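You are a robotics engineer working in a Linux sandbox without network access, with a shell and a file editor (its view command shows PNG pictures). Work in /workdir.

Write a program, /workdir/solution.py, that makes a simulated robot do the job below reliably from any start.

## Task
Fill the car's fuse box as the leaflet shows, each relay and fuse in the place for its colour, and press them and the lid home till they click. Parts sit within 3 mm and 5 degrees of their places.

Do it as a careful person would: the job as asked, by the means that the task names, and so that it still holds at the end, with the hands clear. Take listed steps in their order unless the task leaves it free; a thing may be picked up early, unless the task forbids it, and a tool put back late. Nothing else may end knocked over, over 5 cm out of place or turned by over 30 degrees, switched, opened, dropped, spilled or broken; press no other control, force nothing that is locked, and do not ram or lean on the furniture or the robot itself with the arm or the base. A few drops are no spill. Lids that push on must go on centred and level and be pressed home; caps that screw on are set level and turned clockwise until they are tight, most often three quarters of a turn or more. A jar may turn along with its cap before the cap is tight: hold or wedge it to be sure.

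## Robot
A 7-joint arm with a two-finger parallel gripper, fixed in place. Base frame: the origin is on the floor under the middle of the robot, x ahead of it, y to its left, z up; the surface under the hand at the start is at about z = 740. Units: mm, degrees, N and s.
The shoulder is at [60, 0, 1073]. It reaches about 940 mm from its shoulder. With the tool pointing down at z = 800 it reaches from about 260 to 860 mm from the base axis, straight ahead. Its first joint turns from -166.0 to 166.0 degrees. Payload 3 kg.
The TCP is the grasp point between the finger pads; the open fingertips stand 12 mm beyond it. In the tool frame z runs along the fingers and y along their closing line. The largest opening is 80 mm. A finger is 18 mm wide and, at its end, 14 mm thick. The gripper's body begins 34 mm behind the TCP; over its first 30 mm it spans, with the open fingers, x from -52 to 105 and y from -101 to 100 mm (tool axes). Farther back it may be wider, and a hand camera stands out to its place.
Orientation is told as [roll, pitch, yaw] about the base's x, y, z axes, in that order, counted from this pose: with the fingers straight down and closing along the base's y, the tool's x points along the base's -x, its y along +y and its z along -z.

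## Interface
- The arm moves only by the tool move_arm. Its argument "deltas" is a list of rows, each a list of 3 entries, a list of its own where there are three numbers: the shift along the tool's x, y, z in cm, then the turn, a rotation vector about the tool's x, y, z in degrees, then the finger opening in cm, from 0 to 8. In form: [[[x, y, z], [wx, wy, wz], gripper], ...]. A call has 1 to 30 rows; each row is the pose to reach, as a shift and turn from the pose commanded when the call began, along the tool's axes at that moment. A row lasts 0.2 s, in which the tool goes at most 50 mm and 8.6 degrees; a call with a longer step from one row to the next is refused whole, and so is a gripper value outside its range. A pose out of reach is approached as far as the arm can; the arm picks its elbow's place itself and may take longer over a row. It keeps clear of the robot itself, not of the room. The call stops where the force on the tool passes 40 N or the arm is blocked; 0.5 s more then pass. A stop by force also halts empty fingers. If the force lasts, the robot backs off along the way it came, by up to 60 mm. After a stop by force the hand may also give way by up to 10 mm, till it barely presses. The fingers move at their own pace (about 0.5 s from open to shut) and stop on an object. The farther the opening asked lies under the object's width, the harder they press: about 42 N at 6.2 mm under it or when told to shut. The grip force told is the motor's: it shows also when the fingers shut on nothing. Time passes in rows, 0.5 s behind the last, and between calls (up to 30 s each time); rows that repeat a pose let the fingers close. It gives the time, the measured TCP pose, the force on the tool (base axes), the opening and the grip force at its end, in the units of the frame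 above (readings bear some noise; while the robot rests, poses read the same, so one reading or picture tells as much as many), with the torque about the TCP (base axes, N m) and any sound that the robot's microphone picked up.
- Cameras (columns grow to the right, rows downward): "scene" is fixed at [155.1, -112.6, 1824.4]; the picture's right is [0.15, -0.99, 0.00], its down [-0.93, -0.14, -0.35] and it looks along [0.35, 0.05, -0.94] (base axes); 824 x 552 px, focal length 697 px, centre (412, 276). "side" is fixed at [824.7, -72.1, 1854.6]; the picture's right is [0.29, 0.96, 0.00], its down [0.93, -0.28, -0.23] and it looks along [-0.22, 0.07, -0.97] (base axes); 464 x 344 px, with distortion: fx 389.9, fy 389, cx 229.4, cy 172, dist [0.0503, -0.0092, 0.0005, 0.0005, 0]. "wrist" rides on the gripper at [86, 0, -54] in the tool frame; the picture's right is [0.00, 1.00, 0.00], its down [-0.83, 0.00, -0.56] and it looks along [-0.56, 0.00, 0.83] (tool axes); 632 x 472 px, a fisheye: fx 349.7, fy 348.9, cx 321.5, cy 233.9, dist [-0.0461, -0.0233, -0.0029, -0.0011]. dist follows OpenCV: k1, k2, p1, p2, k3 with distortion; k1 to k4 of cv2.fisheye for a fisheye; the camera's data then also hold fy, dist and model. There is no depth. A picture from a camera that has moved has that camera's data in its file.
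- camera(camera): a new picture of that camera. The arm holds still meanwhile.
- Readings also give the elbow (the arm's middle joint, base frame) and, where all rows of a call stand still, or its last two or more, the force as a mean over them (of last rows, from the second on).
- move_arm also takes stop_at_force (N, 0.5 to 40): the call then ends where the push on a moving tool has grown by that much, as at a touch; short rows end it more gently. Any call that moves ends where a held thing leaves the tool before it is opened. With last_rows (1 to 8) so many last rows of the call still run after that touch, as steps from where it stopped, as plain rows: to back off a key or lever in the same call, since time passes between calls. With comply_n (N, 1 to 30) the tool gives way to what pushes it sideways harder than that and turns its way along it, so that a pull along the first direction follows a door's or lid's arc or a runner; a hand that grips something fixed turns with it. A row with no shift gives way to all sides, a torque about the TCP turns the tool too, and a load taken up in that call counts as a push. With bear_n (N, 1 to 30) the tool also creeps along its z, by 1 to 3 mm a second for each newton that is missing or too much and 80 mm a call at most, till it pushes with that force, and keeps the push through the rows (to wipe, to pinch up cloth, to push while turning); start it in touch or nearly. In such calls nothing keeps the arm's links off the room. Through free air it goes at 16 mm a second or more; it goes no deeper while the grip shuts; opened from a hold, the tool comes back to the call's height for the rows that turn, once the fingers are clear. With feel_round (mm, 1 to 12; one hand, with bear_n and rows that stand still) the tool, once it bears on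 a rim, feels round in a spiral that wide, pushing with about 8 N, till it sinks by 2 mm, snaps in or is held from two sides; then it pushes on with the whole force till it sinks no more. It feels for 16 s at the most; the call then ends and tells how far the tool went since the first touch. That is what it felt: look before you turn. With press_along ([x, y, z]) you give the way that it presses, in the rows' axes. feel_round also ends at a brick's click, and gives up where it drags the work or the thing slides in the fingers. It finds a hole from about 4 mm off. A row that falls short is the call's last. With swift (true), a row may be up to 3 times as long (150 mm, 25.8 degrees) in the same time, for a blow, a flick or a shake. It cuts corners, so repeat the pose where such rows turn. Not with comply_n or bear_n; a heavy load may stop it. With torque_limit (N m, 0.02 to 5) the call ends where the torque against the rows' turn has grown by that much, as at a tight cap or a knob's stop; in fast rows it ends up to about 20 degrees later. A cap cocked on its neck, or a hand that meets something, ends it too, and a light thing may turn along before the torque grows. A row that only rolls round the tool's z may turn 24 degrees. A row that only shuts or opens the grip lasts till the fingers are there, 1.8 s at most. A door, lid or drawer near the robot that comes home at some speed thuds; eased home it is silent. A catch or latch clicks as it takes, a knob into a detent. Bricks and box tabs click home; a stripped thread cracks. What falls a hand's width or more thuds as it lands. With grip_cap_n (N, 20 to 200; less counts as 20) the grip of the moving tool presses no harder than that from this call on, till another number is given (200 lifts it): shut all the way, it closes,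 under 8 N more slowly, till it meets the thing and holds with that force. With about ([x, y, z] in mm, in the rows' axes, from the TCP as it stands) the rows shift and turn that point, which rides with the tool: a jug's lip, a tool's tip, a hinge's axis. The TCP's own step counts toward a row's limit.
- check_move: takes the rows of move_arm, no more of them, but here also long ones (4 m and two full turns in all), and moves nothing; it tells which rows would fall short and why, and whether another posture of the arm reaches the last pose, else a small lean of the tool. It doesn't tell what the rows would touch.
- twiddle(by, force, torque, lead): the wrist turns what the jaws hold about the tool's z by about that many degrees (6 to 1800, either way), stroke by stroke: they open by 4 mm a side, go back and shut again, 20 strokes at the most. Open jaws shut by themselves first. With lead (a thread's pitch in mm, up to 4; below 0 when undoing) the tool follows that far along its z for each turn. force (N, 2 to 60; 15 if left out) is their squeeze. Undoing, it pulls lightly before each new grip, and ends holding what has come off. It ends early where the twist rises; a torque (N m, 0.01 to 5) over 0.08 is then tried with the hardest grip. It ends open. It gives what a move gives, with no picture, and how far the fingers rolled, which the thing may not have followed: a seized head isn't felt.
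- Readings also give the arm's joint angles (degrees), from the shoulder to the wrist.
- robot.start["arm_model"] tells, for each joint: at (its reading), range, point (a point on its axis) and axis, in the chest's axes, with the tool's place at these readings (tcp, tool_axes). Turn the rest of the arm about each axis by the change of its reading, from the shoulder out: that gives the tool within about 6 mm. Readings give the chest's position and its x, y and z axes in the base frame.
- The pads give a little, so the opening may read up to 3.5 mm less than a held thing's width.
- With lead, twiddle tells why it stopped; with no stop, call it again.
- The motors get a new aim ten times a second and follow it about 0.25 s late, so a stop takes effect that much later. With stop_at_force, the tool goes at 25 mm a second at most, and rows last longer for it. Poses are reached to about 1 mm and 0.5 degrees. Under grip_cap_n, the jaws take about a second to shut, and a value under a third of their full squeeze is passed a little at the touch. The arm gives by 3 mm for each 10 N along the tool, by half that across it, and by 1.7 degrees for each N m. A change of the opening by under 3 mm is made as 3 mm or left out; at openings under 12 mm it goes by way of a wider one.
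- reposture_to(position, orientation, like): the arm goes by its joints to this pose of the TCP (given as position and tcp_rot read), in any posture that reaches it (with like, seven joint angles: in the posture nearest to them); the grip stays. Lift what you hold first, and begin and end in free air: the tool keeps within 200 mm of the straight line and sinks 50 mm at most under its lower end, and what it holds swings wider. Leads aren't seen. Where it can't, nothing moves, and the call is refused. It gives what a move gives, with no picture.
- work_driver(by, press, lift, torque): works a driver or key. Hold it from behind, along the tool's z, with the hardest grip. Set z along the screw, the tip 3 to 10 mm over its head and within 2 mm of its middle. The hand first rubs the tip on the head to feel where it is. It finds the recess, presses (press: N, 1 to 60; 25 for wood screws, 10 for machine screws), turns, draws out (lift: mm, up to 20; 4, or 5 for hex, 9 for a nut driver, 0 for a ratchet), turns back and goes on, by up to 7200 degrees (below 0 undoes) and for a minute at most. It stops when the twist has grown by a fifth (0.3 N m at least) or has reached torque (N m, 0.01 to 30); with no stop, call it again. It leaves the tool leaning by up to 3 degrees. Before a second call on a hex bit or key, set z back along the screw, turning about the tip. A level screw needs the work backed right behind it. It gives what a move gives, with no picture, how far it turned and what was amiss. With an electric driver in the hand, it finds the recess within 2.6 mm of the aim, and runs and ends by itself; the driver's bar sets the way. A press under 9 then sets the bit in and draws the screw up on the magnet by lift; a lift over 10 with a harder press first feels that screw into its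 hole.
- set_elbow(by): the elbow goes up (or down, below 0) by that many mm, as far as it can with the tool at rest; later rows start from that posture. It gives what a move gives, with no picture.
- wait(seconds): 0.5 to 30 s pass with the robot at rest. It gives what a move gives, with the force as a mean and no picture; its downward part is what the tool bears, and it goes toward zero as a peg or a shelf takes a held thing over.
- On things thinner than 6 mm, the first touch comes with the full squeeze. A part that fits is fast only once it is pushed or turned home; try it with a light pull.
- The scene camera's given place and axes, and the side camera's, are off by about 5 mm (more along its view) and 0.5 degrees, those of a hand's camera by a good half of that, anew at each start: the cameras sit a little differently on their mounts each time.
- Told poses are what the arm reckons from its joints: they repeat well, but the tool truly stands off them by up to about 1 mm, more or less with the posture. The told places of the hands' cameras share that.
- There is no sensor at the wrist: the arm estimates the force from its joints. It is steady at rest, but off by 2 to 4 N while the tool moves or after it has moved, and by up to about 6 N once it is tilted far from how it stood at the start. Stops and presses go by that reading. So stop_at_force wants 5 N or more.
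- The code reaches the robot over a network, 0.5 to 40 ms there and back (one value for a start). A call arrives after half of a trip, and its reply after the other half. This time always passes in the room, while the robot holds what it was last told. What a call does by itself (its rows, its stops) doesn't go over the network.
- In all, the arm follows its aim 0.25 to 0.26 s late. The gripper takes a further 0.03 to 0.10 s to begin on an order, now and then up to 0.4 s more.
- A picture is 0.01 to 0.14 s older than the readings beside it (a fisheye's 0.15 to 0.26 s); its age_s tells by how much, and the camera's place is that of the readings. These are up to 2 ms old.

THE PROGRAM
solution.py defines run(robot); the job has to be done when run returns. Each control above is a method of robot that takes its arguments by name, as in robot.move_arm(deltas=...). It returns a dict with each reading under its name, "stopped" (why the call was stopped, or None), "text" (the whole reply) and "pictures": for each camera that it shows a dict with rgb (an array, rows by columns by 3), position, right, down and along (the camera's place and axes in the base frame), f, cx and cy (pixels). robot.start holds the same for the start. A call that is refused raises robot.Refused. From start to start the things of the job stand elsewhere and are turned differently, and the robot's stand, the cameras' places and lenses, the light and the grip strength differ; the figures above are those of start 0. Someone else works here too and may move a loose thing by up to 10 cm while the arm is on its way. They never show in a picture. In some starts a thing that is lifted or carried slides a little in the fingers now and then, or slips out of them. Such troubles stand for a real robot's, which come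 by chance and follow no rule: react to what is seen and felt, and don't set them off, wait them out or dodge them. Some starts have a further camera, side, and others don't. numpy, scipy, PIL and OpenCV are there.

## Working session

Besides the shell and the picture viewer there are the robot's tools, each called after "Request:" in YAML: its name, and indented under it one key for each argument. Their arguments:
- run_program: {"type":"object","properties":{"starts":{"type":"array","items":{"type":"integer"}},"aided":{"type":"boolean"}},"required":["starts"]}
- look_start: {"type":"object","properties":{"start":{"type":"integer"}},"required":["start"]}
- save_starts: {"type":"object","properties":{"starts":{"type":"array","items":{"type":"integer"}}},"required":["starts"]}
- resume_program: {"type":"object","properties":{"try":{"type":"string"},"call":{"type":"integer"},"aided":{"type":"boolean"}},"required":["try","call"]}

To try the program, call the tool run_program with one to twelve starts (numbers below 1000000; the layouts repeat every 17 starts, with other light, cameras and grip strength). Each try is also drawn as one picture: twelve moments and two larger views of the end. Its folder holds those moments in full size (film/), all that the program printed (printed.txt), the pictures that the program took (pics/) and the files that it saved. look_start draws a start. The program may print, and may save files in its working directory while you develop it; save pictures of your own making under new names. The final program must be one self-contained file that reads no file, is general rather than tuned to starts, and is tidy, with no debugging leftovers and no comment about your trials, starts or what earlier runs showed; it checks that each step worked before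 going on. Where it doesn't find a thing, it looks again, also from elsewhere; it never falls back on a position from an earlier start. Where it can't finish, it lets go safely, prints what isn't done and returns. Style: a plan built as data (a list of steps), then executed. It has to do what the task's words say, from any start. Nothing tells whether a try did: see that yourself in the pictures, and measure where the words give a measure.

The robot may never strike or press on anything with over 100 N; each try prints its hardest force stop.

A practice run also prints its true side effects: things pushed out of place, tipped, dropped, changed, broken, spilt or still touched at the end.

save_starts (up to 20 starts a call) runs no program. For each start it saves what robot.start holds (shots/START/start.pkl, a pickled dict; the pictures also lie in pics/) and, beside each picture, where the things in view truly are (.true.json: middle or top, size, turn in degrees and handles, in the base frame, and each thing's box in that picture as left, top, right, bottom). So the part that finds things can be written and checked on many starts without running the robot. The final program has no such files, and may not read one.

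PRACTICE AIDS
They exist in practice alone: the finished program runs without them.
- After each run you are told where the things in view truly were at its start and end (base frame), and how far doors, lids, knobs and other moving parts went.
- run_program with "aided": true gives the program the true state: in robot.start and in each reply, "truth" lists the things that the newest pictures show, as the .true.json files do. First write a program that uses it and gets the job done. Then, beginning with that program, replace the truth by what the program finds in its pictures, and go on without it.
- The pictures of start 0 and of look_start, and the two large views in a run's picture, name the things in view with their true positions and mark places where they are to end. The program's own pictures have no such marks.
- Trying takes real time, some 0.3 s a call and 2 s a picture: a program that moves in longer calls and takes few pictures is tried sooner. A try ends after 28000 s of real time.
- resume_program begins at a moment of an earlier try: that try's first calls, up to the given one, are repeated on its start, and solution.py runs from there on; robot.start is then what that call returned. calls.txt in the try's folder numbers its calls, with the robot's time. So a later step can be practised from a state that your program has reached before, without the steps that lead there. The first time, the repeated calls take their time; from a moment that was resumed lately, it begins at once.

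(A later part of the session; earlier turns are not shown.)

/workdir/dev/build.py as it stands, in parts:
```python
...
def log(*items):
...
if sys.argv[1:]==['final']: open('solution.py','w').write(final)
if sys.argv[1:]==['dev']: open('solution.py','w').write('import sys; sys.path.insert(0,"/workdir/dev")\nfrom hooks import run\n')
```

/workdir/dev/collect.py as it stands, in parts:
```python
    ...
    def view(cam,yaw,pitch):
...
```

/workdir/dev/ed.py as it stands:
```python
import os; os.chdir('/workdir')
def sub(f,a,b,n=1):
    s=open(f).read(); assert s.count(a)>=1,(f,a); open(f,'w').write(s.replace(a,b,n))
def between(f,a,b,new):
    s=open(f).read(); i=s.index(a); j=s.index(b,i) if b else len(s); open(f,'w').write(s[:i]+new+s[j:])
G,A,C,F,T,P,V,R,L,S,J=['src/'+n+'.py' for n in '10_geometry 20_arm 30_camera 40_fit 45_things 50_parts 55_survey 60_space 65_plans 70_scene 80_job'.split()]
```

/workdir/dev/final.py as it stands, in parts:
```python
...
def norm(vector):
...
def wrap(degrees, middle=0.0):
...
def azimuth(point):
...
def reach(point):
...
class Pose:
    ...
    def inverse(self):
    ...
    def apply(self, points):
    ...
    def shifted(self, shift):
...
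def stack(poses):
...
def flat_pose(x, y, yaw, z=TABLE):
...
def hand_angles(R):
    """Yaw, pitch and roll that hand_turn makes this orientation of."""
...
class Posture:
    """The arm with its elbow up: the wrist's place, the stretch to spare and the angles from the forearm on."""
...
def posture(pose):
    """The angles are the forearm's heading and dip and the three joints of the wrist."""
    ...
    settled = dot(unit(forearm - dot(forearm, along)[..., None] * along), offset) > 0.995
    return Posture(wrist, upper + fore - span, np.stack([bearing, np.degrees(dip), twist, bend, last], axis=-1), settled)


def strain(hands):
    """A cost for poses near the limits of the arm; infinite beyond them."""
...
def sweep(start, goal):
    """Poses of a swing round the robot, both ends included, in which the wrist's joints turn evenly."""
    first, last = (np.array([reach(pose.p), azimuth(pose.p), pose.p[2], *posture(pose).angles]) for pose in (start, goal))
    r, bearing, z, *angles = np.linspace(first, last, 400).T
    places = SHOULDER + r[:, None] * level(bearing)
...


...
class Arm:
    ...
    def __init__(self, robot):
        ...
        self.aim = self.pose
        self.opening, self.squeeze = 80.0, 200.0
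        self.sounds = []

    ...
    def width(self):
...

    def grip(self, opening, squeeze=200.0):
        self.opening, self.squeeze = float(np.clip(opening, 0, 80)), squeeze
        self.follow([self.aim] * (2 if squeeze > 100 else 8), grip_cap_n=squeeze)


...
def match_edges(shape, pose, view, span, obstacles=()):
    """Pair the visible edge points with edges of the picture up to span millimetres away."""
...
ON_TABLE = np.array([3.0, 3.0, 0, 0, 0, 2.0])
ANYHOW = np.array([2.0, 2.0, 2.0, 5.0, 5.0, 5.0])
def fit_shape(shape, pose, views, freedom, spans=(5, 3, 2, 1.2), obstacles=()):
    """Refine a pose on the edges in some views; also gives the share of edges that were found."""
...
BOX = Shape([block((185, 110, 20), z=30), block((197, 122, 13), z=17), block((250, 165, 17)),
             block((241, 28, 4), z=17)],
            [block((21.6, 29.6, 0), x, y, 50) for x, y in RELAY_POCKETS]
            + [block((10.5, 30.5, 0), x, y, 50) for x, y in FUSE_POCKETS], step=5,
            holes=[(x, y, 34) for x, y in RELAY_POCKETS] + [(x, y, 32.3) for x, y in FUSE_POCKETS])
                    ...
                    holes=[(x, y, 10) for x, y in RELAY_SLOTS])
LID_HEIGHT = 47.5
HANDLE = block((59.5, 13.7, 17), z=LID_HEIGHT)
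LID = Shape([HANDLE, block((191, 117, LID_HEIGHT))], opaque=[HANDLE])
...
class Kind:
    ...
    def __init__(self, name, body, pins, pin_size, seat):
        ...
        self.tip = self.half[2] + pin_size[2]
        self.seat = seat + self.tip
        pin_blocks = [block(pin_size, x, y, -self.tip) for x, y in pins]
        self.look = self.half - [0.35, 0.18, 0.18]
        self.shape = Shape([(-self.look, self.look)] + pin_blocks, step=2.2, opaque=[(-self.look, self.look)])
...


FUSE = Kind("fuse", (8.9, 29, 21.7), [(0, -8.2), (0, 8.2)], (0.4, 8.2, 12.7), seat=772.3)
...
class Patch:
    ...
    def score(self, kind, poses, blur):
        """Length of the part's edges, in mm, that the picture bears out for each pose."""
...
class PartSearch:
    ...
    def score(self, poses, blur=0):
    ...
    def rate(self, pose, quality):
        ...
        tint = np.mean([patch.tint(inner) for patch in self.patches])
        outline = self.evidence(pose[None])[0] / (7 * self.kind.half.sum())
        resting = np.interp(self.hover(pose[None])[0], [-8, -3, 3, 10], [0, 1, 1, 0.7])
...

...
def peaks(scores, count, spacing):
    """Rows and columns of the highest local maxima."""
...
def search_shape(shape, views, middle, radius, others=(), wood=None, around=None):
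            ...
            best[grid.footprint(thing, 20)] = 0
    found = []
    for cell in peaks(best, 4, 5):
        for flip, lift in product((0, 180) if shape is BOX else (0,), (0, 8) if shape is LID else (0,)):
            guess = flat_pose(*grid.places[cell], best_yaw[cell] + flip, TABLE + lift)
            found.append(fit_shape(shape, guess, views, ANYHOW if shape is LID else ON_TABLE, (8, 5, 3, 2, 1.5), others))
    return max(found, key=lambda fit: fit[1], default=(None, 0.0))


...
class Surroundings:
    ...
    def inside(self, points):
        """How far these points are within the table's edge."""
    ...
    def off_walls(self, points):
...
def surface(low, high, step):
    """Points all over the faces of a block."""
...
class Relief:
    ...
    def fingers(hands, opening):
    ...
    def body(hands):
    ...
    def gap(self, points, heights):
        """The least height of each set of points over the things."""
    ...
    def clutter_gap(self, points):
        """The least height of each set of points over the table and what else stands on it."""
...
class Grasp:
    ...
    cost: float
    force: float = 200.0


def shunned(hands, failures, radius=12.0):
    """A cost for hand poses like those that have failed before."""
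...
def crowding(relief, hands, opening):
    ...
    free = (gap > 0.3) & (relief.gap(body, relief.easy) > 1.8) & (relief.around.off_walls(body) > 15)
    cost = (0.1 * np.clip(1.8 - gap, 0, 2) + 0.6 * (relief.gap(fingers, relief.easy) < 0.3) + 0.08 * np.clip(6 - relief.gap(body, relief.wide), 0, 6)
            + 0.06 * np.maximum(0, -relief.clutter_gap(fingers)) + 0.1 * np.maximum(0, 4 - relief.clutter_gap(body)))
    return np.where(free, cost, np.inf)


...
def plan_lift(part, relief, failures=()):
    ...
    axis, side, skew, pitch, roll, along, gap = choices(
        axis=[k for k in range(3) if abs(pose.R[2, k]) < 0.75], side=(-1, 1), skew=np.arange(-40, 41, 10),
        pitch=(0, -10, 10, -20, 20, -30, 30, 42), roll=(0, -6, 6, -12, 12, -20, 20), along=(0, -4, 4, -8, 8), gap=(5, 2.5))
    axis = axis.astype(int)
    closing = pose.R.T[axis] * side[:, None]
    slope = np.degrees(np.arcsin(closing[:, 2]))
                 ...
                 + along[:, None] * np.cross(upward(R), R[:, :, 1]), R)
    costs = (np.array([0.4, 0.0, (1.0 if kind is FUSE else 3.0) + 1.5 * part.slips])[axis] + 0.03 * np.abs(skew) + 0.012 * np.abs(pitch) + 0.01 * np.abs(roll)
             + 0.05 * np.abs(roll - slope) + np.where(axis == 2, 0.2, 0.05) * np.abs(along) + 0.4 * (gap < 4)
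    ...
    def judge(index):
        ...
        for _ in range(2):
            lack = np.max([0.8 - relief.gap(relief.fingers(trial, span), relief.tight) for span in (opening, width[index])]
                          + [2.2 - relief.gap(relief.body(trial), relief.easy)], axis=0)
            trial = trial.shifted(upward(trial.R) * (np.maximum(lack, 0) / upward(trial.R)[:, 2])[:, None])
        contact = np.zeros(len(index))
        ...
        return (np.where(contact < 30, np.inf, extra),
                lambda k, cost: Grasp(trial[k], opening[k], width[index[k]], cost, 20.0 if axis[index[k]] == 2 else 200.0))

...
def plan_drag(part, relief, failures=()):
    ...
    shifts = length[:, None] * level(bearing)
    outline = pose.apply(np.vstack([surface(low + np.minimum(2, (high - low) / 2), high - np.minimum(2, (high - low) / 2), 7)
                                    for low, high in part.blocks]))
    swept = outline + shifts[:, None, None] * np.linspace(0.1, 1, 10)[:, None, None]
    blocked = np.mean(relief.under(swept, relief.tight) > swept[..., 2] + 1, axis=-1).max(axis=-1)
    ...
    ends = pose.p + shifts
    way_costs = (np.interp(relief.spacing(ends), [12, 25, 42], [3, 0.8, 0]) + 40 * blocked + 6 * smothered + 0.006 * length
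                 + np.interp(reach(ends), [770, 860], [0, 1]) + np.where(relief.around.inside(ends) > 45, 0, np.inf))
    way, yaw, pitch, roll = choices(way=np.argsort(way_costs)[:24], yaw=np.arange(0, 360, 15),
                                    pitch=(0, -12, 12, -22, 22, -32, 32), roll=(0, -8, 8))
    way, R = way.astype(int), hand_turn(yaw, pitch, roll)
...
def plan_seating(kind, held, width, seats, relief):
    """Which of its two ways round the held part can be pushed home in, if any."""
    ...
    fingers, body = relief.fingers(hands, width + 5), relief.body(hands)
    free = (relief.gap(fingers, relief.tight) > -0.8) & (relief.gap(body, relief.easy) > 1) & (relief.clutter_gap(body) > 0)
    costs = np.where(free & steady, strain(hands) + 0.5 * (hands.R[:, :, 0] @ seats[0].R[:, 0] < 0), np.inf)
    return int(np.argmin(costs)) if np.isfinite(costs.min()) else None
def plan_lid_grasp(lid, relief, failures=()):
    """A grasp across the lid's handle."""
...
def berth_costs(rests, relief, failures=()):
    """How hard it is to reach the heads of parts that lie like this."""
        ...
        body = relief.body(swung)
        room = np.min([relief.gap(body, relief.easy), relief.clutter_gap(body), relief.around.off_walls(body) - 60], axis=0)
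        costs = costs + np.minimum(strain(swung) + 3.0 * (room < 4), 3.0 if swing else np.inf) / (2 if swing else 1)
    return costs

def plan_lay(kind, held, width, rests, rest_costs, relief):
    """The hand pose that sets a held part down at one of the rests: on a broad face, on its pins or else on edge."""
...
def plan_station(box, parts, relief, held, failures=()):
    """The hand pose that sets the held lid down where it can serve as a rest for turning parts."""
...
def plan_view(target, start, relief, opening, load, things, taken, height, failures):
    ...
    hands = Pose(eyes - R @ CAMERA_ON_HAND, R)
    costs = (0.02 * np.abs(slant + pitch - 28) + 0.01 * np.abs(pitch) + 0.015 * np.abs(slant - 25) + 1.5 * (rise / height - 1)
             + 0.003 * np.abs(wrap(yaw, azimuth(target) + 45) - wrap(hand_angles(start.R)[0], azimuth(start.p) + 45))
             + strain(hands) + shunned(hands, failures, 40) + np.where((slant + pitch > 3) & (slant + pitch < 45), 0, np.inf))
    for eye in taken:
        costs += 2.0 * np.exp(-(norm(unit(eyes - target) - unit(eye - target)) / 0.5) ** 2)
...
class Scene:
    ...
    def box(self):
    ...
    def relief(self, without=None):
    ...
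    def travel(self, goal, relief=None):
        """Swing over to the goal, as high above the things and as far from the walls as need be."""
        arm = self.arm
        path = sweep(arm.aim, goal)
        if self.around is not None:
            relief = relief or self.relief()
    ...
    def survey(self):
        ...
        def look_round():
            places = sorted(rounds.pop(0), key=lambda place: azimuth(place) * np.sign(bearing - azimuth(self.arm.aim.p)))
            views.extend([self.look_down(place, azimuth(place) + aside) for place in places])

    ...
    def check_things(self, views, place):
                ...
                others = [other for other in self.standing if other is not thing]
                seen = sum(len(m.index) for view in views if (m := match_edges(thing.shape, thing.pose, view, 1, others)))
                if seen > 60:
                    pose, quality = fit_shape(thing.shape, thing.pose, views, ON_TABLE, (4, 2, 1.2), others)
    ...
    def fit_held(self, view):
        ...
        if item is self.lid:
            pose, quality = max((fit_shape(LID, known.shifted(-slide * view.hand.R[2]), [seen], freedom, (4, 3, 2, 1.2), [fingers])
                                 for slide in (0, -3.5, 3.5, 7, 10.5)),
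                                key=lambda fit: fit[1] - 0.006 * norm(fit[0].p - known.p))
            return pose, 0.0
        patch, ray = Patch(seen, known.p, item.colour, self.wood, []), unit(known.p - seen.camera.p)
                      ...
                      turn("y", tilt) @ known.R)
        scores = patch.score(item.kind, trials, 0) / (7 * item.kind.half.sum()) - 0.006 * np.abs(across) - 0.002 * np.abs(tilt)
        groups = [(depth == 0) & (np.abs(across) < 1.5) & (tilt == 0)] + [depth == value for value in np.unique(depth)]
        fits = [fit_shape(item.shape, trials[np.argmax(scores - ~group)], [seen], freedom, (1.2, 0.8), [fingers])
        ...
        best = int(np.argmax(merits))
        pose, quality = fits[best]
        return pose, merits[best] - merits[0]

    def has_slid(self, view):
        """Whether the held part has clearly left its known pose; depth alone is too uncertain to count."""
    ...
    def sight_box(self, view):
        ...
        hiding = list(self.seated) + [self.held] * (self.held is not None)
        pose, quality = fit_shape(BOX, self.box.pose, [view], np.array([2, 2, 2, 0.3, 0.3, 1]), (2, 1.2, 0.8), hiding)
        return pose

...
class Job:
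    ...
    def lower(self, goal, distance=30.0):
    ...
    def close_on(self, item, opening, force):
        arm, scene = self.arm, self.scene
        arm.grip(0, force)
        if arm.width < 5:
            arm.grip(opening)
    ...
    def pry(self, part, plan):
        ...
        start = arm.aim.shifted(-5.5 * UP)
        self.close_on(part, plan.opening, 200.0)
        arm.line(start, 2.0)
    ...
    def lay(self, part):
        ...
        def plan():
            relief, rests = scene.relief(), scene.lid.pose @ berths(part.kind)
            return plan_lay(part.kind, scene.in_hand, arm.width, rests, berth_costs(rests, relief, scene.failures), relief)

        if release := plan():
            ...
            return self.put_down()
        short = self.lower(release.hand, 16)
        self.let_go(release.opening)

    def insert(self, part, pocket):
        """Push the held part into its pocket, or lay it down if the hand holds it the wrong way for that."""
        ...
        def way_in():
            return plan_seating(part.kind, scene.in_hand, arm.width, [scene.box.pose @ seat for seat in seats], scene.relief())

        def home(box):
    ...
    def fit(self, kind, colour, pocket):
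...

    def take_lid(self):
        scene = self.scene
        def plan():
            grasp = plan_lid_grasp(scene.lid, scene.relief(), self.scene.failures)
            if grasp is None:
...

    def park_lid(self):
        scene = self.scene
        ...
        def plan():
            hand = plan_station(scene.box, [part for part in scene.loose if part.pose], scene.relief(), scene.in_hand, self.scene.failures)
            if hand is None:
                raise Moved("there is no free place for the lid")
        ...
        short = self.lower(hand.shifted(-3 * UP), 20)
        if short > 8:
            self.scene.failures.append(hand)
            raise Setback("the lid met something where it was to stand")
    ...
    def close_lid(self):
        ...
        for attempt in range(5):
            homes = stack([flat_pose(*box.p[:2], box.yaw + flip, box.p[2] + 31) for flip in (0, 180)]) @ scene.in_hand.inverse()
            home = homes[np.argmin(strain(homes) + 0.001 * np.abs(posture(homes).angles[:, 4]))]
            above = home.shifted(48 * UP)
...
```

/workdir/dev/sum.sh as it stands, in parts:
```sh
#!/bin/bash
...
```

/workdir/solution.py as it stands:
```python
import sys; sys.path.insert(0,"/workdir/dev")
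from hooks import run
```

```bash
cd /workdir; export OMP_NUM_THREADS=1 OPENBLAS_NUM_THREADS=1; cp -r src dev/src_before_tidy; python3 - <<'E'
import sys; sys.path.insert(0,'/workdir/dev')
from ed import *
sub(A,'''    return Posture(wrist, upper + fore - span, np.stack([bearing, np.degrees(dip), twist, bend, last], axis=-1), settled)
''','''    angles = np.stack([bearing, np.degrees(dip), twist, bend, last], axis=-1)
    return Posture(wrist, upper + fore - span, angles, settled)
''')
sub(A,'''    first, last = (np.array([reach(pose.p), azimuth(pose.p), pose.p[2], *posture(pose).angles]) for pose in (start, goal))
''','''    first, last = ([reach(pose.p), azimuth(pose.p), pose.p[2], *posture(pose).angles] for pose in (start, goal))
''')
sub(V,'''    found = []
    for cell in peaks(best, 4, 5):''','''    found, freedom = [], ANYHOW if shape is LID else ON_TABLE
    for cell in peaks(best, 4, 5):''')
sub(V,'views, ANYHOW if shape is LID else ON_TABLE, (8, 5','views, freedom, (8, 5')
sub(L,'''0.6 * (relief.gap(fingers, relief.easy) < 0.3) + 0.08 * np.clip''','''0.6 * (relief.gap(fingers, relief.easy) < 0.3)
            + 0.08 * np.clip''')
sub(L,'''        axis=[k for k in range(3) if abs(pose.R[2, k]) < 0.75], side=(-1, 1), skew=np.arange(-40, 41, 10),
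        pitch=(0, -10, 10, -20, 20, -30, 30, 42), roll=(0, -6, 6, -12, 12, -20, 20), along=(0, -4, 4, -8, 8), gap=(5, 2.5))
''','''        axis=[k for k in range(3) if abs(pose.R[2, k]) < 0.75], side=(-1, 1), skew=np.arange(-40, 41, 10),
        pitch=(0, -10, 10, -20, 20, -30, 30, 42), roll=(0, -6, 6, -12, 12, -20, 20),
        along=(0, -4, 4, -8, 8), gap=(5, 2.5))
''')
sub(L,'''    costs = (np.array([0.4, 0.0, (1.0 if kind is FUSE else 3.0) + 1.5 * part.slips])[axis] + 0.03''','''    head_to_pins = (1.0 if kind is FUSE else 3.0) + 1.5 * part.slips
    force = np.where(axis == 2, GENTLE, FIRM)
    costs = (np.array([0.4, 0.0, head_to_pins])[axis] + 0.03''')
sub(L,'''            lack = np.max([0.8 - relief.gap(relief.fingers(trial, span), relief.tight) for span in (opening, width[index])]
                          + [2.2 - relief.gap(relief.body(trial), relief.easy)], axis=0)
''','''            lack = np.max([0.8 - relief.gap(relief.fingers(trial, opening), relief.tight),
                           0.8 - relief.gap(relief.fingers(trial, width[index]), relief.tight),
                           2.2 - relief.gap(relief.body(trial), relief.easy)], axis=0)
''')
sub(L,'cost, 20.0 if axis[index[k]] == 2 else 200.0))','cost, float(force[index[k]])))')
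sub(L,'    force: float = 200.0','    force: float = FIRM')
sub(A,'''207.4
''','''207.4
GENTLE, FIRM = 20.0, 200.0
''')
sub(A,'self.opening, self.squeeze = 80.0, 200.0','self.opening, self.squeeze = 80.0, FIRM')
sub(A,'def grip(self, opening, squeeze=200.0):','def grip(self, opening, squeeze=FIRM):')
sub(A,'(2 if squeeze > 100 else 8)','(2 if squeeze == FIRM else 8)')
sub(J,'self.close_on(part, plan.opening, 200.0)','self.close_on(part, plan.opening, FIRM)')
sub(L,'''    outline = pose.apply(np.vstack([surface(low + np.minimum(2, (high - low) / 2), high - np.minimum(2, (high - low) / 2), 7)
                                    for low, high in part.blocks]))
''','''    cores = [(np.minimum(low + 2, (low + high) / 2), np.maximum(high - 2, (low + high) / 2)) for low, high in part.blocks]
    outline = pose.apply(np.vstack([surface(low, high, 7) for low, high in cores]))
'''.replace(" for low, high in part.blocks]","\n             for low, high in part.blocks]"))
sub(L,'''40 * blocked + 6 * smothered + 0.006 * length
                 + np.interp(reach(ends), [770, 860], [0, 1]) + np.where(relief.around.inside(ends) > 45, 0, np.inf))
''','''np.interp(reach(ends), [770, 860], [0, 1])
                 + 40 * blocked + 6 * smothered + 0.006 * length + np.where(relief.around.inside(ends) > 45, 0, np.inf))
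''')
sub(L,'''    free = (relief.gap(fingers, relief.tight) > -0.8) & (relief.gap(body, relief.easy) > 1) & (relief.clutter_gap(body) > 0)
''','''    free = ((relief.gap(fingers, relief.tight) > -0.8) & (relief.gap(body, relief.easy) > 1)
            & (relief.clutter_gap(body) > 0))
''')
sub(L,'''        room = np.min([relief.gap(body, relief.easy), relief.clutter_gap(body), relief.around.off_walls(body) - 60], axis=0)
''','''        room = np.min([relief.gap(body, relief.easy), relief.clutter_gap(body),
                       relief.around.off_walls(body) - 60], axis=0)
''')
between(L,'''    costs = (0.02 * np.abs(slant + pitch - 28)''','''    for eye in taken:''','''    swing = wrap(yaw, azimuth(target) + 45) - wrap(hand_angles(start.R)[0], azimuth(start.p) + 45)
    costs = (0.02 * np.abs(slant + pitch - 28) + 0.01 * np.abs(pitch) + 0.015 * np.abs(slant - 25)
             + 1.5 * (rise / height - 1) + 0.003 * np.abs(swing) + strain(hands) + shunned(hands, failures, 40)
             + np.where((slant + pitch > 3) & (slant + pitch < 45), 0, np.inf))
''')
sub(S,'''            places = sorted(rounds.pop(0), key=lambda place: azimuth(place) * np.sign(bearing - azimuth(self.arm.aim.p)))
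''','''            places = sorted(rounds.pop(0), key=azimuth, reverse=bool(azimuth(self.arm.aim.p) > bearing))
''')
sub(S,'''                seen = sum(len(m.index) for view in views if (m := match_edges(thing.shape, thing.pose, view, 1, others)))
''','''                matches = [match_edges(thing.shape, thing.pose, view, 1, others) for view in views]
                seen = sum(len(match.index) for match in matches if match)
''')
sub(S,'''            pose, quality = max((fit_shape(LID, known.shifted(-slide * view.hand.R[2]), [seen], freedom, (4, 3, 2, 1.2), [fingers])
                                 for slide in (0, -3.5, 3.5, 7, 10.5)),
                                key=lambda fit: fit[1] - 0.006 * norm(fit[0].p - known.p))
''','''            guesses = [known.shifted(-slide * view.hand.R[2]) for slide in (0, -3.5, 3.5, 7, 10.5)]
            fits = [fit_shape(LID, guess, [seen], freedom, (4, 3, 2, 1.2), [fingers]) for guess in guesses]
            pose, quality = max(fits, key=lambda fit: fit[1] - 0.006 * norm(fit[0].p - known.p))
''')
sub(S,'''        scores = patch.score(item.kind, trials, 0) / (7 * item.kind.half.sum()) - 0.006 * np.abs(across) - 0.002 * np.abs(tilt)
''','''        scores = patch.score(item.kind, trials, 0) / item.kind.outline - 0.006 * np.abs(across) - 0.002 * np.abs(tilt)
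''')
sub(P,'(7 * self.kind.half.sum())','self.kind.outline',9)
sub(T,'''        self.seat = seat + self.tip
''','''        self.seat = seat + self.tip
        self.outline = 7 * self.half.sum()
''')
sub(J,'''            return plan_lay(part.kind, scene.in_hand, arm.width, rests, berth_costs(rests, relief, scene.failures), relief)
''','''            costs = berth_costs(rests, relief, scene.failures)
            return plan_lay(part.kind, scene.in_hand, arm.width, rests, costs, relief)
''')
sub(J,'''            return plan_seating(part.kind, scene.in_hand, arm.width, [scene.box.pose @ seat for seat in seats], scene.relief())
''','''            homes = [scene.box.pose @ seat for seat in seats]
            return plan_seating(part.kind, scene.in_hand, arm.width, homes, scene.relief())
''')
sub(J,'''            hand = plan_station(scene.box, [part for part in scene.loose if part.pose], scene.relief(), scene.in_hand, self.scene.failures)
''','''            parts = [part for part in scene.loose if part.pose]
            hand = plan_station(scene.box, parts, scene.relief(), scene.in_hand, scene.failures)
''')
sub(J,'''            homes = stack([flat_pose(*box.p[:2], box.yaw + flip, box.p[2] + 31) for flip in (0, 180)]) @ scene.in_hand.inverse()
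''','''            lids = stack([flat_pose(*box.p[:2], box.yaw + flip, box.p[2] + LID_SEAT) for flip in (0, 180)])
            homes = lids @ scene.in_hand.inverse()
''')
sub(T,'LID_HEIGHT = 47.5','LID_HEIGHT, LID_SEAT = 47.5, 31.0')
sub(J,'''        arm, scene = self.arm, self.scene
        arm.grip(plan.opening)
''','''        arm = self.arm
        arm.grip(plan.opening)
''')
sub(J,'''        short = self.lower(release.hand, 16)
        log("lay", part.name, release.cost, np.array(hand_angles(release.hand.R)).round(), "short", short)
''','''        self.lower(release.hand, 16)
        log("lay", part.name, release.cost, np.array(hand_angles(release.hand.R)).round(), "short", arm.pose.p[2] - release.hand.p[2])
''')
sub(S,'''        pose, quality = fit_shape(BOX, self.box.pose, [view], np.array([2, 2, 2, 0.3, 0.3, 1]), (2, 1.2, 0.8), hiding)
        log("  box", quality,''','''        pose, _ = fit_shape(BOX, self.box.pose, [view], np.array([2, 2, 2, 0.3, 0.3, 1]), (2, 1.2, 0.8), hiding)
        log("  box", _,''')
sub(S,'''            pose, quality = max(fits, key=lambda fit: fit[1] - 0.006 * norm(fit[0].p - known.p))
            log("  held lid", quality,''','''            pose, _ = max(fits, key=lambda fit: fit[1] - 0.006 * norm(fit[0].p - known.p))
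            log("  held lid", _,''')
sub(S,'''        pose, quality = fits[best]
        log("  held", item.name, quality, pose.p, pose.p - known.p, Rotation.from_matrix(pose.R @ known.R.T).as_rotvec(degrees=True), merits[best] - merits[0])
        return pose, merits[best] - merits[0]
''','''        log("  held", item.name, fits[best][1], fits[best][0].p, fits[best][0].p - known.p, Rotation.from_matrix(fits[best][0].R @ known.R.T).as_rotvec(degrees=True), merits[best] - merits[0])
        return fits[best][0], merits[best] - merits[0]
''')
s=open(J).read()
import re
for fn in ('take_lid','park_lid'):
    i=s.index('def '+fn); j=s.index('    def ',i+400) if False else None
s=s.replace('plan_lid_grasp(scene.lid, scene.relief(), self.scene.failures)','plan_lid_grasp(scene.lid, scene.relief(), scene.failures)').replace('''        if short > 8:
            self.scene.failures''','''        if short > 8:
            scene.failures''')
open(J,'w').write(s)
E
python3 dev/build.py dev; awk 'length>120' dev/final.py; grep -n "#" dev/final.py | grep -v "\-\-\-\-"
```

```text
    costs = (np.array([0.4, 0.0, head_to_pins])[axis] + 0.03 * np.abs(skew) + 0.012 * np.abs(pitch) + 0.01 * np.abs(roll)
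653:# Each colour as a stretch in the plane of log(red / green) and log(blue / green), both taken
654:# relative to the table's wood, with the range of its log brightness.
1871:# Rounded edges make a held part seem farther from the camera than it is (mm), and the pockets'
1872:# inner edges make the box seem shifted toward the row that the camera is over (per mm off its middle).
grep: warning: stray \ before -
grep: warning: stray \ before -
grep: warning: stray \ before -
```

Request:
run_program:
  starts: [1000,1001,1002,1003,1004,1005]

```text
start 1000: the program ran to its end; ended at 1400 s after 1098 calls; force stops 0; side effects: none; picture: runs/034_start1000/film.png
truly, at the start (base frame, mm): fuse box middle [401.0, -439.0, 765.0], turned -149.0 degrees; blue fuse middle [633.0, -279.0, 767.0], turned -135.0 degrees; orange fuse middle [641.0, -343.0, 748.0], turned -61.0 degrees; yellow fuse middle [607.0, -375.0, 744.0], turned -137.0 degrees; green fuse middle [474.0, -292.0, 749.0], turned 154.0 degrees; yellow fuse middle [533.0, -365.0, 744.0], turned -57.0 degrees; red fuse middle [704.0, -231.0, 748.0], turned 45.0 degrees; green fuse middle [692.0, -307.0, 744.0], turned 83.0 degrees; orange fuse middle [541.0, -200.0, 744.0], turned 129.0 degrees; white relay middle [109.0, -758.0, 752.0], turned -168.0 degrees; black relay middle [219.0, -475.0, 750.0], turned 168.0 degrees; blue relay middle [205.0, -580.0, 768.0], turned -135.0 degrees; black relay middle [63.0, -618.0, 750.0], turned -129.0 degrees; green relay middle [170.0, -615.0, 768.0], turned -135.0 degrees; clear lid middle [251.0, -697.0, 780.0], turned -135.0 degrees; relay stand middle [223.0, -668.0, 750.0], turned -135.0 degrees
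truly, at the end (base frame, mm): fuse box middle [401.0, -439.0, 765.0], turned -149.0 degrees; blue fuse middle [451.0, -381.0, 789.0], turned -149.0 degrees; orange fuse middle [325.0, -456.0, 789.0], turned -149.0 degrees; yellow fuse middle [380.0, -424.0, 789.0], turned -149.0 degrees; green fuse middle [343.0, -445.0, 789.0], turned -149.0 degrees; yellow fuse middle [416.0, -403.0, 789.0], turned 31.0 degrees; red fuse middle [361.0, -435.0, 789.0], turned -149.0 degrees; green fuse middle [397.0, -413.0, 789.0], turned -149.0 degrees; orange fuse middle [433.0, -391.0, 789.0], turned -149.0 degrees; white relay middle [475.0, -432.0, 792.0], turned -149.0 degrees; black relay middle [388.0, -484.0, 793.0], turned -149.0 degrees; blue relay middle [417.0, -467.0, 792.0], turned -149.0 degrees; black relay middle [446.0, -449.0, 793.0], turned -149.0 degrees; green relay middle [359.0, -501.0, 793.0], turned -149.0 degrees; clear lid middle [401.0, -439.0, 804.0], turned -149.0 degrees; fuse box leaflet middle [621.0, -661.0, 873.0], turned -143.0 degrees
Done.

start 1001: the program ran to its end; ended at 1686 s after 1313 calls; force stops 0; side effects: none; picture: runs/034_start1001/film.png
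truly, at the start (base frame, mm): fuse box middle [556.0, 429.0, 765.0], turned 125.0 degrees; blue fuse middle [350.0, 633.0, 767.0], turned -45.0 degrees; orange fuse middle [402.0, 694.0, 744.0], turned -175.0 degrees; yellow fuse middle [438.0, 619.0, 744.0], turned -51.0 degrees; green fuse middle [225.0, 503.0, 744.0], turned -103.0 degrees; yellow fuse middle [308.0, 590.0, 767.0], turned -45.0 degrees; red fuse middle [360.0, 695.0, 749.0], turned -39.0 degrees; green fuse middle [455.0, 564.0, 749.0], turned -43.0 degrees; orange fuse middle [300.0, 519.0, 744.0], turned -145.0 degrees; white relay middle [683.0, 101.0, 752.0], turned -162.0 degrees; black relay middle [556.0, 229.0, 750.0], turned -170.0 degrees; blue relay middle [691.0, 285.0, 758.0], turned -111.0 degrees; black relay middle [769.0, 55.0, 754.0], turned -33.0 degrees; green relay middle [708.0, 203.0, 758.0], turned -158.0 degrees; clear lid middle [864.0, 234.0, 778.0], turned 54.0 degrees; fuse stand middle [343.0, 598.0, 751.0], turned -45.0 degrees
truly, at the end (base frame, mm): fuse box middle [556.0, 429.0, 765.0], turned 125.0 degrees; blue fuse middle [617.0, 382.0, 789.0], turned 125.0 degrees; orange fuse middle [534.0, 503.0, 789.0], turned 125.0 degrees; yellow fuse middle [569.0, 451.0, 789.0], turned -55.0 degrees; green fuse middle [581.0, 433.0, 789.0], turned 125.0 degrees; yellow fuse middle [593.0, 416.0, 789.0], turned 125.0 degrees; red fuse middle [557.0, 468.0, 789.0], turned -55.0 degrees; green fuse middle [546.0, 485.0, 789.0], turned -55.0 degrees; orange fuse middle [605.0, 399.0, 790.0], turned 125.0 degrees; white relay middle [568.0, 355.0, 793.0], turned 125.0 degrees; black relay middle [510.0, 438.0, 793.0], turned -55.0 degrees; blue relay middle [530.0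, 411.0, 792.0], turned -55.0 degrees; black relay middle [548.0, 382.0, 792.0], turned 125.0 degrees; green relay middle [491.0, 466.0, 793.0], turned -55.0 degrees; clear lid middle [556.0, 429.0, 804.0], turned 125.0 degrees; fuse box leaflet middle [651.0, 650.0, 873.0], turned -44.0 degrees
Done.

start 1002: the program ran to its end; ended at 1291 s after 1053 calls; force stops 0; side effects: none; picture: runs/034_start1002/film.png
truly, at the start (base frame, mm): fuse box middle [661.0, -35.0, 765.0], turned -173.0 degrees; blue fuse middle [747.0, 168.0, 744.0], turned 12.0 degrees; orange fuse middle [635.0, 160.0, 767.0], turned -90.0 degrees; yellow fuse middle [484.0, 144.0, 744.0], turned -101.0 degrees; green fuse middle [651.0, 285.0, 748.0], turned 89.0 degrees; yellow fuse middle [757.0, 94.0, 744.0], turned -53.0 degrees; red fuse middle [695.0, 240.0, 767.0], turned -90.0 degrees; green fuse middle [695.0, 160.0, 767.0], turned -90.0 degrees; orange fuse middle [692.0, 70.0, 745.0], turned -102.0 degrees; white relay middle [569.0, -503.0, 754.0], turned -130.0 degrees; black relay middle [609.0, -222.0, 753.0], turned 90.0 degrees; blue relay middle [605.0, -315.0, 768.0], turned -90.0 degrees; black relay middle [694.0, -503.0, 751.0], turned -45.0 degrees; green relay middle [605.0, -365.0, 768.0], turned -90.0 degrees; clear lid middle [720.0, -365.0, 780.0], turned -90.0 degrees; relay stand middle [680.0, -365.0, 750.0], turned -90.0 degrees
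truly, at the end (base frame, mm): fuse box middle [661.0, -35.0, 765.0], turned -173.0 degrees; blue fuse middle [731.0, -2.0, 789.0], turned -173.0 degrees; orange fuse middle [710.0, -4.0, 789.0], turned -173.0 degrees; yellow fuse middle [689.0, -7.0, 789.0], turned -173.0 degrees; green fuse middle [606.0, -17.0, 789.0], turned -173.0 degrees; yellow fuse middle [648.0, -12.0, 789.0], turned -173.0 degrees; red fuse middle [627.0, -15.0, 789.0], turned -173.0 degrees; green fuse middle [669.0, -9.0, 789.0], turned -173.0 degrees; orange fuse middle [585.0, -20.0, 789.0], turned -173.0 degrees; white relay middle [732.0, -59.0, 793.0], turned -173.0 degrees; black relay middle [699.0, -63.0, 793.0], turned -173.0 degrees; blue relay middle [665.0, -66.0, 793.0], turned -173.0 degrees; black relay middle [631.0, -70.0, 792.0], turned -173.0 degrees; green relay middle [598.0, -75.0, 792.0], turned -173.0 degrees; clear lid middle [661.0, -35.0, 804.0], turned -173.0 degrees; fuse stand middle [665.0, 181.0, 751.0], turned -90.0 degrees
Done.

start 1003: the program ran to its end; ended at 1485 s after 1161 calls; force stops 0; side effects: none; picture: runs/034_start1003/film.png
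truly, at the start (base frame, mm): fuse box middle [605.0, 20.0, 765.0], turned -90.0 degrees; blue fuse middle [695.0, 280.0, 748.0], turned -3.0 degrees; orange fuse middle [456.0, 261.0, 744.0], turned -33.0 degrees; yellow fuse middle [645.0, 220.0, 767.0], turned -90.0 degrees; green fuse middle [523.0, 242.0, 744.0], turned -141.0 degrees; yellow fuse middle [585.0, 300.0, 767.0], turned -90.0 degrees; red fuse middle [645.0, 340.0, 767.0], turned -90.0 degrees; green fuse middle [695.0, 383.0, 744.0], turned 170.0 degrees; orange fuse middle [459.0, 174.0, 744.0], turned 27.0 degrees; white relay middle [489.0, -332.0, 750.0], turned -16.0 degrees; black relay middle [555.0, -165.0, 768.0], turned -90.0 degrees; blue relay middle [734.0, -133.0, 756.0], turned 68.0 degrees; black relay middle [498.0, -380.0, 750.0], turned 162.0 degrees; green relay middle [555.0, -265.0, 768.0], turned -90.0 degrees; clear lid middle [713.0, -335.0, 777.0], turned -127.0 degrees; relay stand middle [630.0, -265.0, 750.0], turned -90.0 degrees
truly, at the end (base frame, mm): fuse box middle [605.0, 20.0, 765.0], turned -90.0 degrees; blue fuse middle [581.0, 94.0, 789.0], turned -90.0 degrees; orange fuse middle [581.0, 73.0, 789.0], turned -90.0 degrees; yellow fuse middle [581.0, 10.0, 789.0], turned -90.0 degrees; green fuse middle [581.0, 31.0, 789.0], turned -90.0 degrees; yellow fuse middle [581.0, 52.0, 789.0], turned -90.0 degrees; red fuse middle [581.0, -11.0, 789.0], turned -90.0 degrees; green fuse middle [581.0, -32.0, 789.0], turned -90.0 degrees; orange fuse middle [581.0, -53.0, 789.0], turned -90.0 degrees; white relay middle [637.0, 88.0, 793.0], turned -90.0 degrees; black relay middle [637.0, 54.0, 793.0], turned -90.0 degrees; blue relay middle [637.0,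 20.0, 792.0], turned -90.0 degrees; black relay middle [637.0, -14.0, 792.0], turned -90.0 degrees; green relay middle [637.0, -48.0, 793.0], turned -90.0 degrees; clear lid middle [605.0, 20.0, 804.0], turned -90.0 degrees; fuse box leaflet middle [881.0, 18.0, 873.0], turned -94.0 degrees
Done.

start 1004: the program ran to its end; ended at 1359 s after 1071 calls; force stops 0; side effects: none; picture: runs/034_start1004/film.png
truly, at the start (base frame, mm): fuse box middle [491.0, 397.0, 765.0], turned 26.0 degrees; blue fuse middle [285.0, 506.0, 744.0], turned -170.0 degrees; orange fuse middle [215.0, 630.0, 744.0], turned -145.0 degrees; yellow fuse middle [370.0, 479.0, 747.0], turned -65.0 degrees; green fuse middle [279.0, 619.0, 767.0], turned -45.0 degrees; yellow fuse middle [364.0, 708.0, 744.0], turned 115.0 degrees; red fuse middle [473.0, 567.0, 744.0], turned -29.0 degrees; green fuse middle [411.0, 651.0, 744.0], turned -177.0 degrees; orange fuse middle [364.0, 534.0, 767.0], turned -45.0 degrees; white relay middle [734.0, 26.0, 750.0], turned -26.0 degrees; black relay middle [564.0, 232.0, 750.0], turned 94.0 degrees; blue relay middle [683.0, 345.0, 758.0], turned 136.0 degrees; black relay middle [674.0, 93.0, 750.0], turned 99.0 degrees; green relay middle [688.0, 175.0, 768.0], turned -44.0 degrees; clear lid middle [843.0, 243.0, 780.0], turned -150.0 degrees; fuse stand middle [343.0, 598.0, 751.0], turned -45.0 degrees
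truly, at the end (base frame, mm): fuse box middle [491.0, 397.0, 765.0], turned 26.0 degrees; blue fuse middle [436.0, 342.0, 789.0], turned 26.0 degrees; orange fuse middle [568.0, 408.0, 789.0], turned 26.0 degrees; yellow fuse middle [474.0, 361.0, 789.0], turned 26.0 degrees; green fuse middle [493.0, 371.0, 789.0], turned 26.0 degrees; yellow fuse middle [511.0, 380.0, 789.0], turned 26.0 degrees; red fuse middle [530.0, 389.0, 789.0], turned 26.0 degrees; green fuse middle [549.0, 398.0, 789.0], turned 26.0 degrees; orange fuse middle [455.0, 352.0, 789.0], turned 26.0 degrees; white relay middle [416.0, 395.0, 792.0], turned 26.0 degrees; black relay middle [508.0, 441.0, 792.0], turned 26.0 degrees; blue relay middle [477.0, 425.0, 792.0], turned 26.0 degrees; black relay middle [447.0, 410.0, 792.0], turned 26.0 degrees; green relay middle [538.0, 455.0, 792.0], turned 26.0 degrees; clear lid middle [491.0, 397.0, 804.0], turned -154.0 degrees; fuse stand middle [343.0, 597.0, 751.0], turned -45.0 degrees
Done.

start 1005: the program ran to its end; ended at 1098 s after 904 calls; force stops 0; side effects: none; picture: runs/034_start1005/film.png
truly, at the start (base frame, mm): fuse box middle [578.0, 398.0, 765.0], turned 41.0 degrees; blue fuse middle [395.0, 679.0, 767.0], turned -46.0 degrees; orange fuse middle [380.0, 608.0, 767.0], turned -46.0 degrees; yellow fuse middle [451.0, 621.0, 767.0], turned -46.0 degrees; green fuse middle [324.0, 666.0, 767.0], turned -46.0 degrees; yellow fuse middle [338.0, 741.0, 748.0], turned 132.0 degrees; red fuse middle [421.0, 725.0, 747.0], turned 8.0 degrees; green fuse middle [423.0, 650.0, 767.0], turned -46.0 degrees; orange fuse middle [481.0, 659.0, 747.0], turned 44.0 degrees; white relay middle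 [695.0, 109.0, 750.0], turned -78.0 degrees; black relay middle [594.0, 236.0, 750.0], turned 135.0 degrees; blue relay middle [698.0, 234.0, 768.0], turned -48.0 degrees; black relay middle [761.0, 50.0, 750.0], turned 108.0 degrees; green relay middle [732.0, 197.0, 768.0], turned -48.0 degrees; clear lid middle [817.0, 275.0, 780.0], turned -48.0 degrees; relay stand middle [787.0, 248.0, 750.0], turned -48.0 degrees
truly, at the end (base frame, mm): fuse box middle [578.0, 398.0, 765.0], turned 41.0 degrees; blue fuse middle [538.0, 331.0, 789.0], turned 41.0 degrees; orange fuse middle [554.0, 346.0, 789.0], turned 41.0 degrees; yellow fuse middle [570.0, 359.0, 789.0], turned 41.0 degrees; green fuse middle [586.0, 373.0, 789.0], turned 41.0 degrees; yellow fuse middle [601.0, 387.0, 789.0], turned 41.0 degrees; red fuse middle [617.0, 401.0, 789.0], turned 41.0 degrees; green fuse middle [633.0, 415.0, 789.0], turned 41.0 degrees; orange fuse middle [649.0, 428.0, 789.0], turned 41.0 degrees; white relay middle [506.0, 377.0, 793.0], turned 41.0 degrees; black relay middle [582.0, 445.0, 793.0], turned 41.0 degrees; blue relay middle [557.0, 422.0, 793.0], turned 41.0 degrees; black relay middle [531.0, 399.0, 793.0], turned 41.0 degrees; green relay middle [608.0, 467.0, 792.0], turned 41.0 degrees; clear lid middle [578.0, 398.0, 804.0], turned -139.0 degrees; fuse box leaflet middle [770.0, 634.0, 873.0], turned -52.0 degrees
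Done.
```

```bash
cd /workdir; bash dev/sum.sh '034*' 150 20
```

```text
--- 034_start1000 views 109 elbow-calls 0 drags 3 lays 9
91: the green fuse was not where it had been [ 329.6 -218.9 955.2] [-0.4 -1.2 -1.7] -28.9
--- 034_start1001 views 137 elbow-calls 0 drags 0 lays 15
46: the fingers missed the green relay [710.5 197.8 773.7] [-1.3 1.1 0.8] 20.24
57: the green relay did not click [492.5 463.5 830.3] [-0.1 2.2 -0.7] -18.55
63: the blue fuse has slid in the fingers [615.9 381. 830.6] [ 0.5 0.8 -0.1] 36.83
93: the yellow fuse was not where it had been [480.6 513.8 973.9] [-1.1 2.2 0. ] -21.83
--- 034_start1002 views 111 elbow-calls 0 drags 1 lays 8
12: the hand met something beside the lid [ 721.2 -363.9 825.6] [0.1 2.1 1.2] -28.99
14: the lid is not where it was [ 719. -354.1 884.7] [0.3 0.5 0.3] -1.38
--- 034_start1003 views 112 elbow-calls 0 drags 6 lays 8
27: the arm stopped on its way (stopped in row 5: the held thing left the tool; the commanded pose is now the measured one) [ 729.8 -133.6 854.9] [ 0.
--- 034_start1004 views 106 elbow-calls 0 drags 0 lays 10
23: the fingers missed the black relay [673.4 86.9 753.1] [-0.7 -0.5 -1.7] 23.1
--- 034_start1005 views 89 elbow-calls 0 drags 0 lays 6
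```

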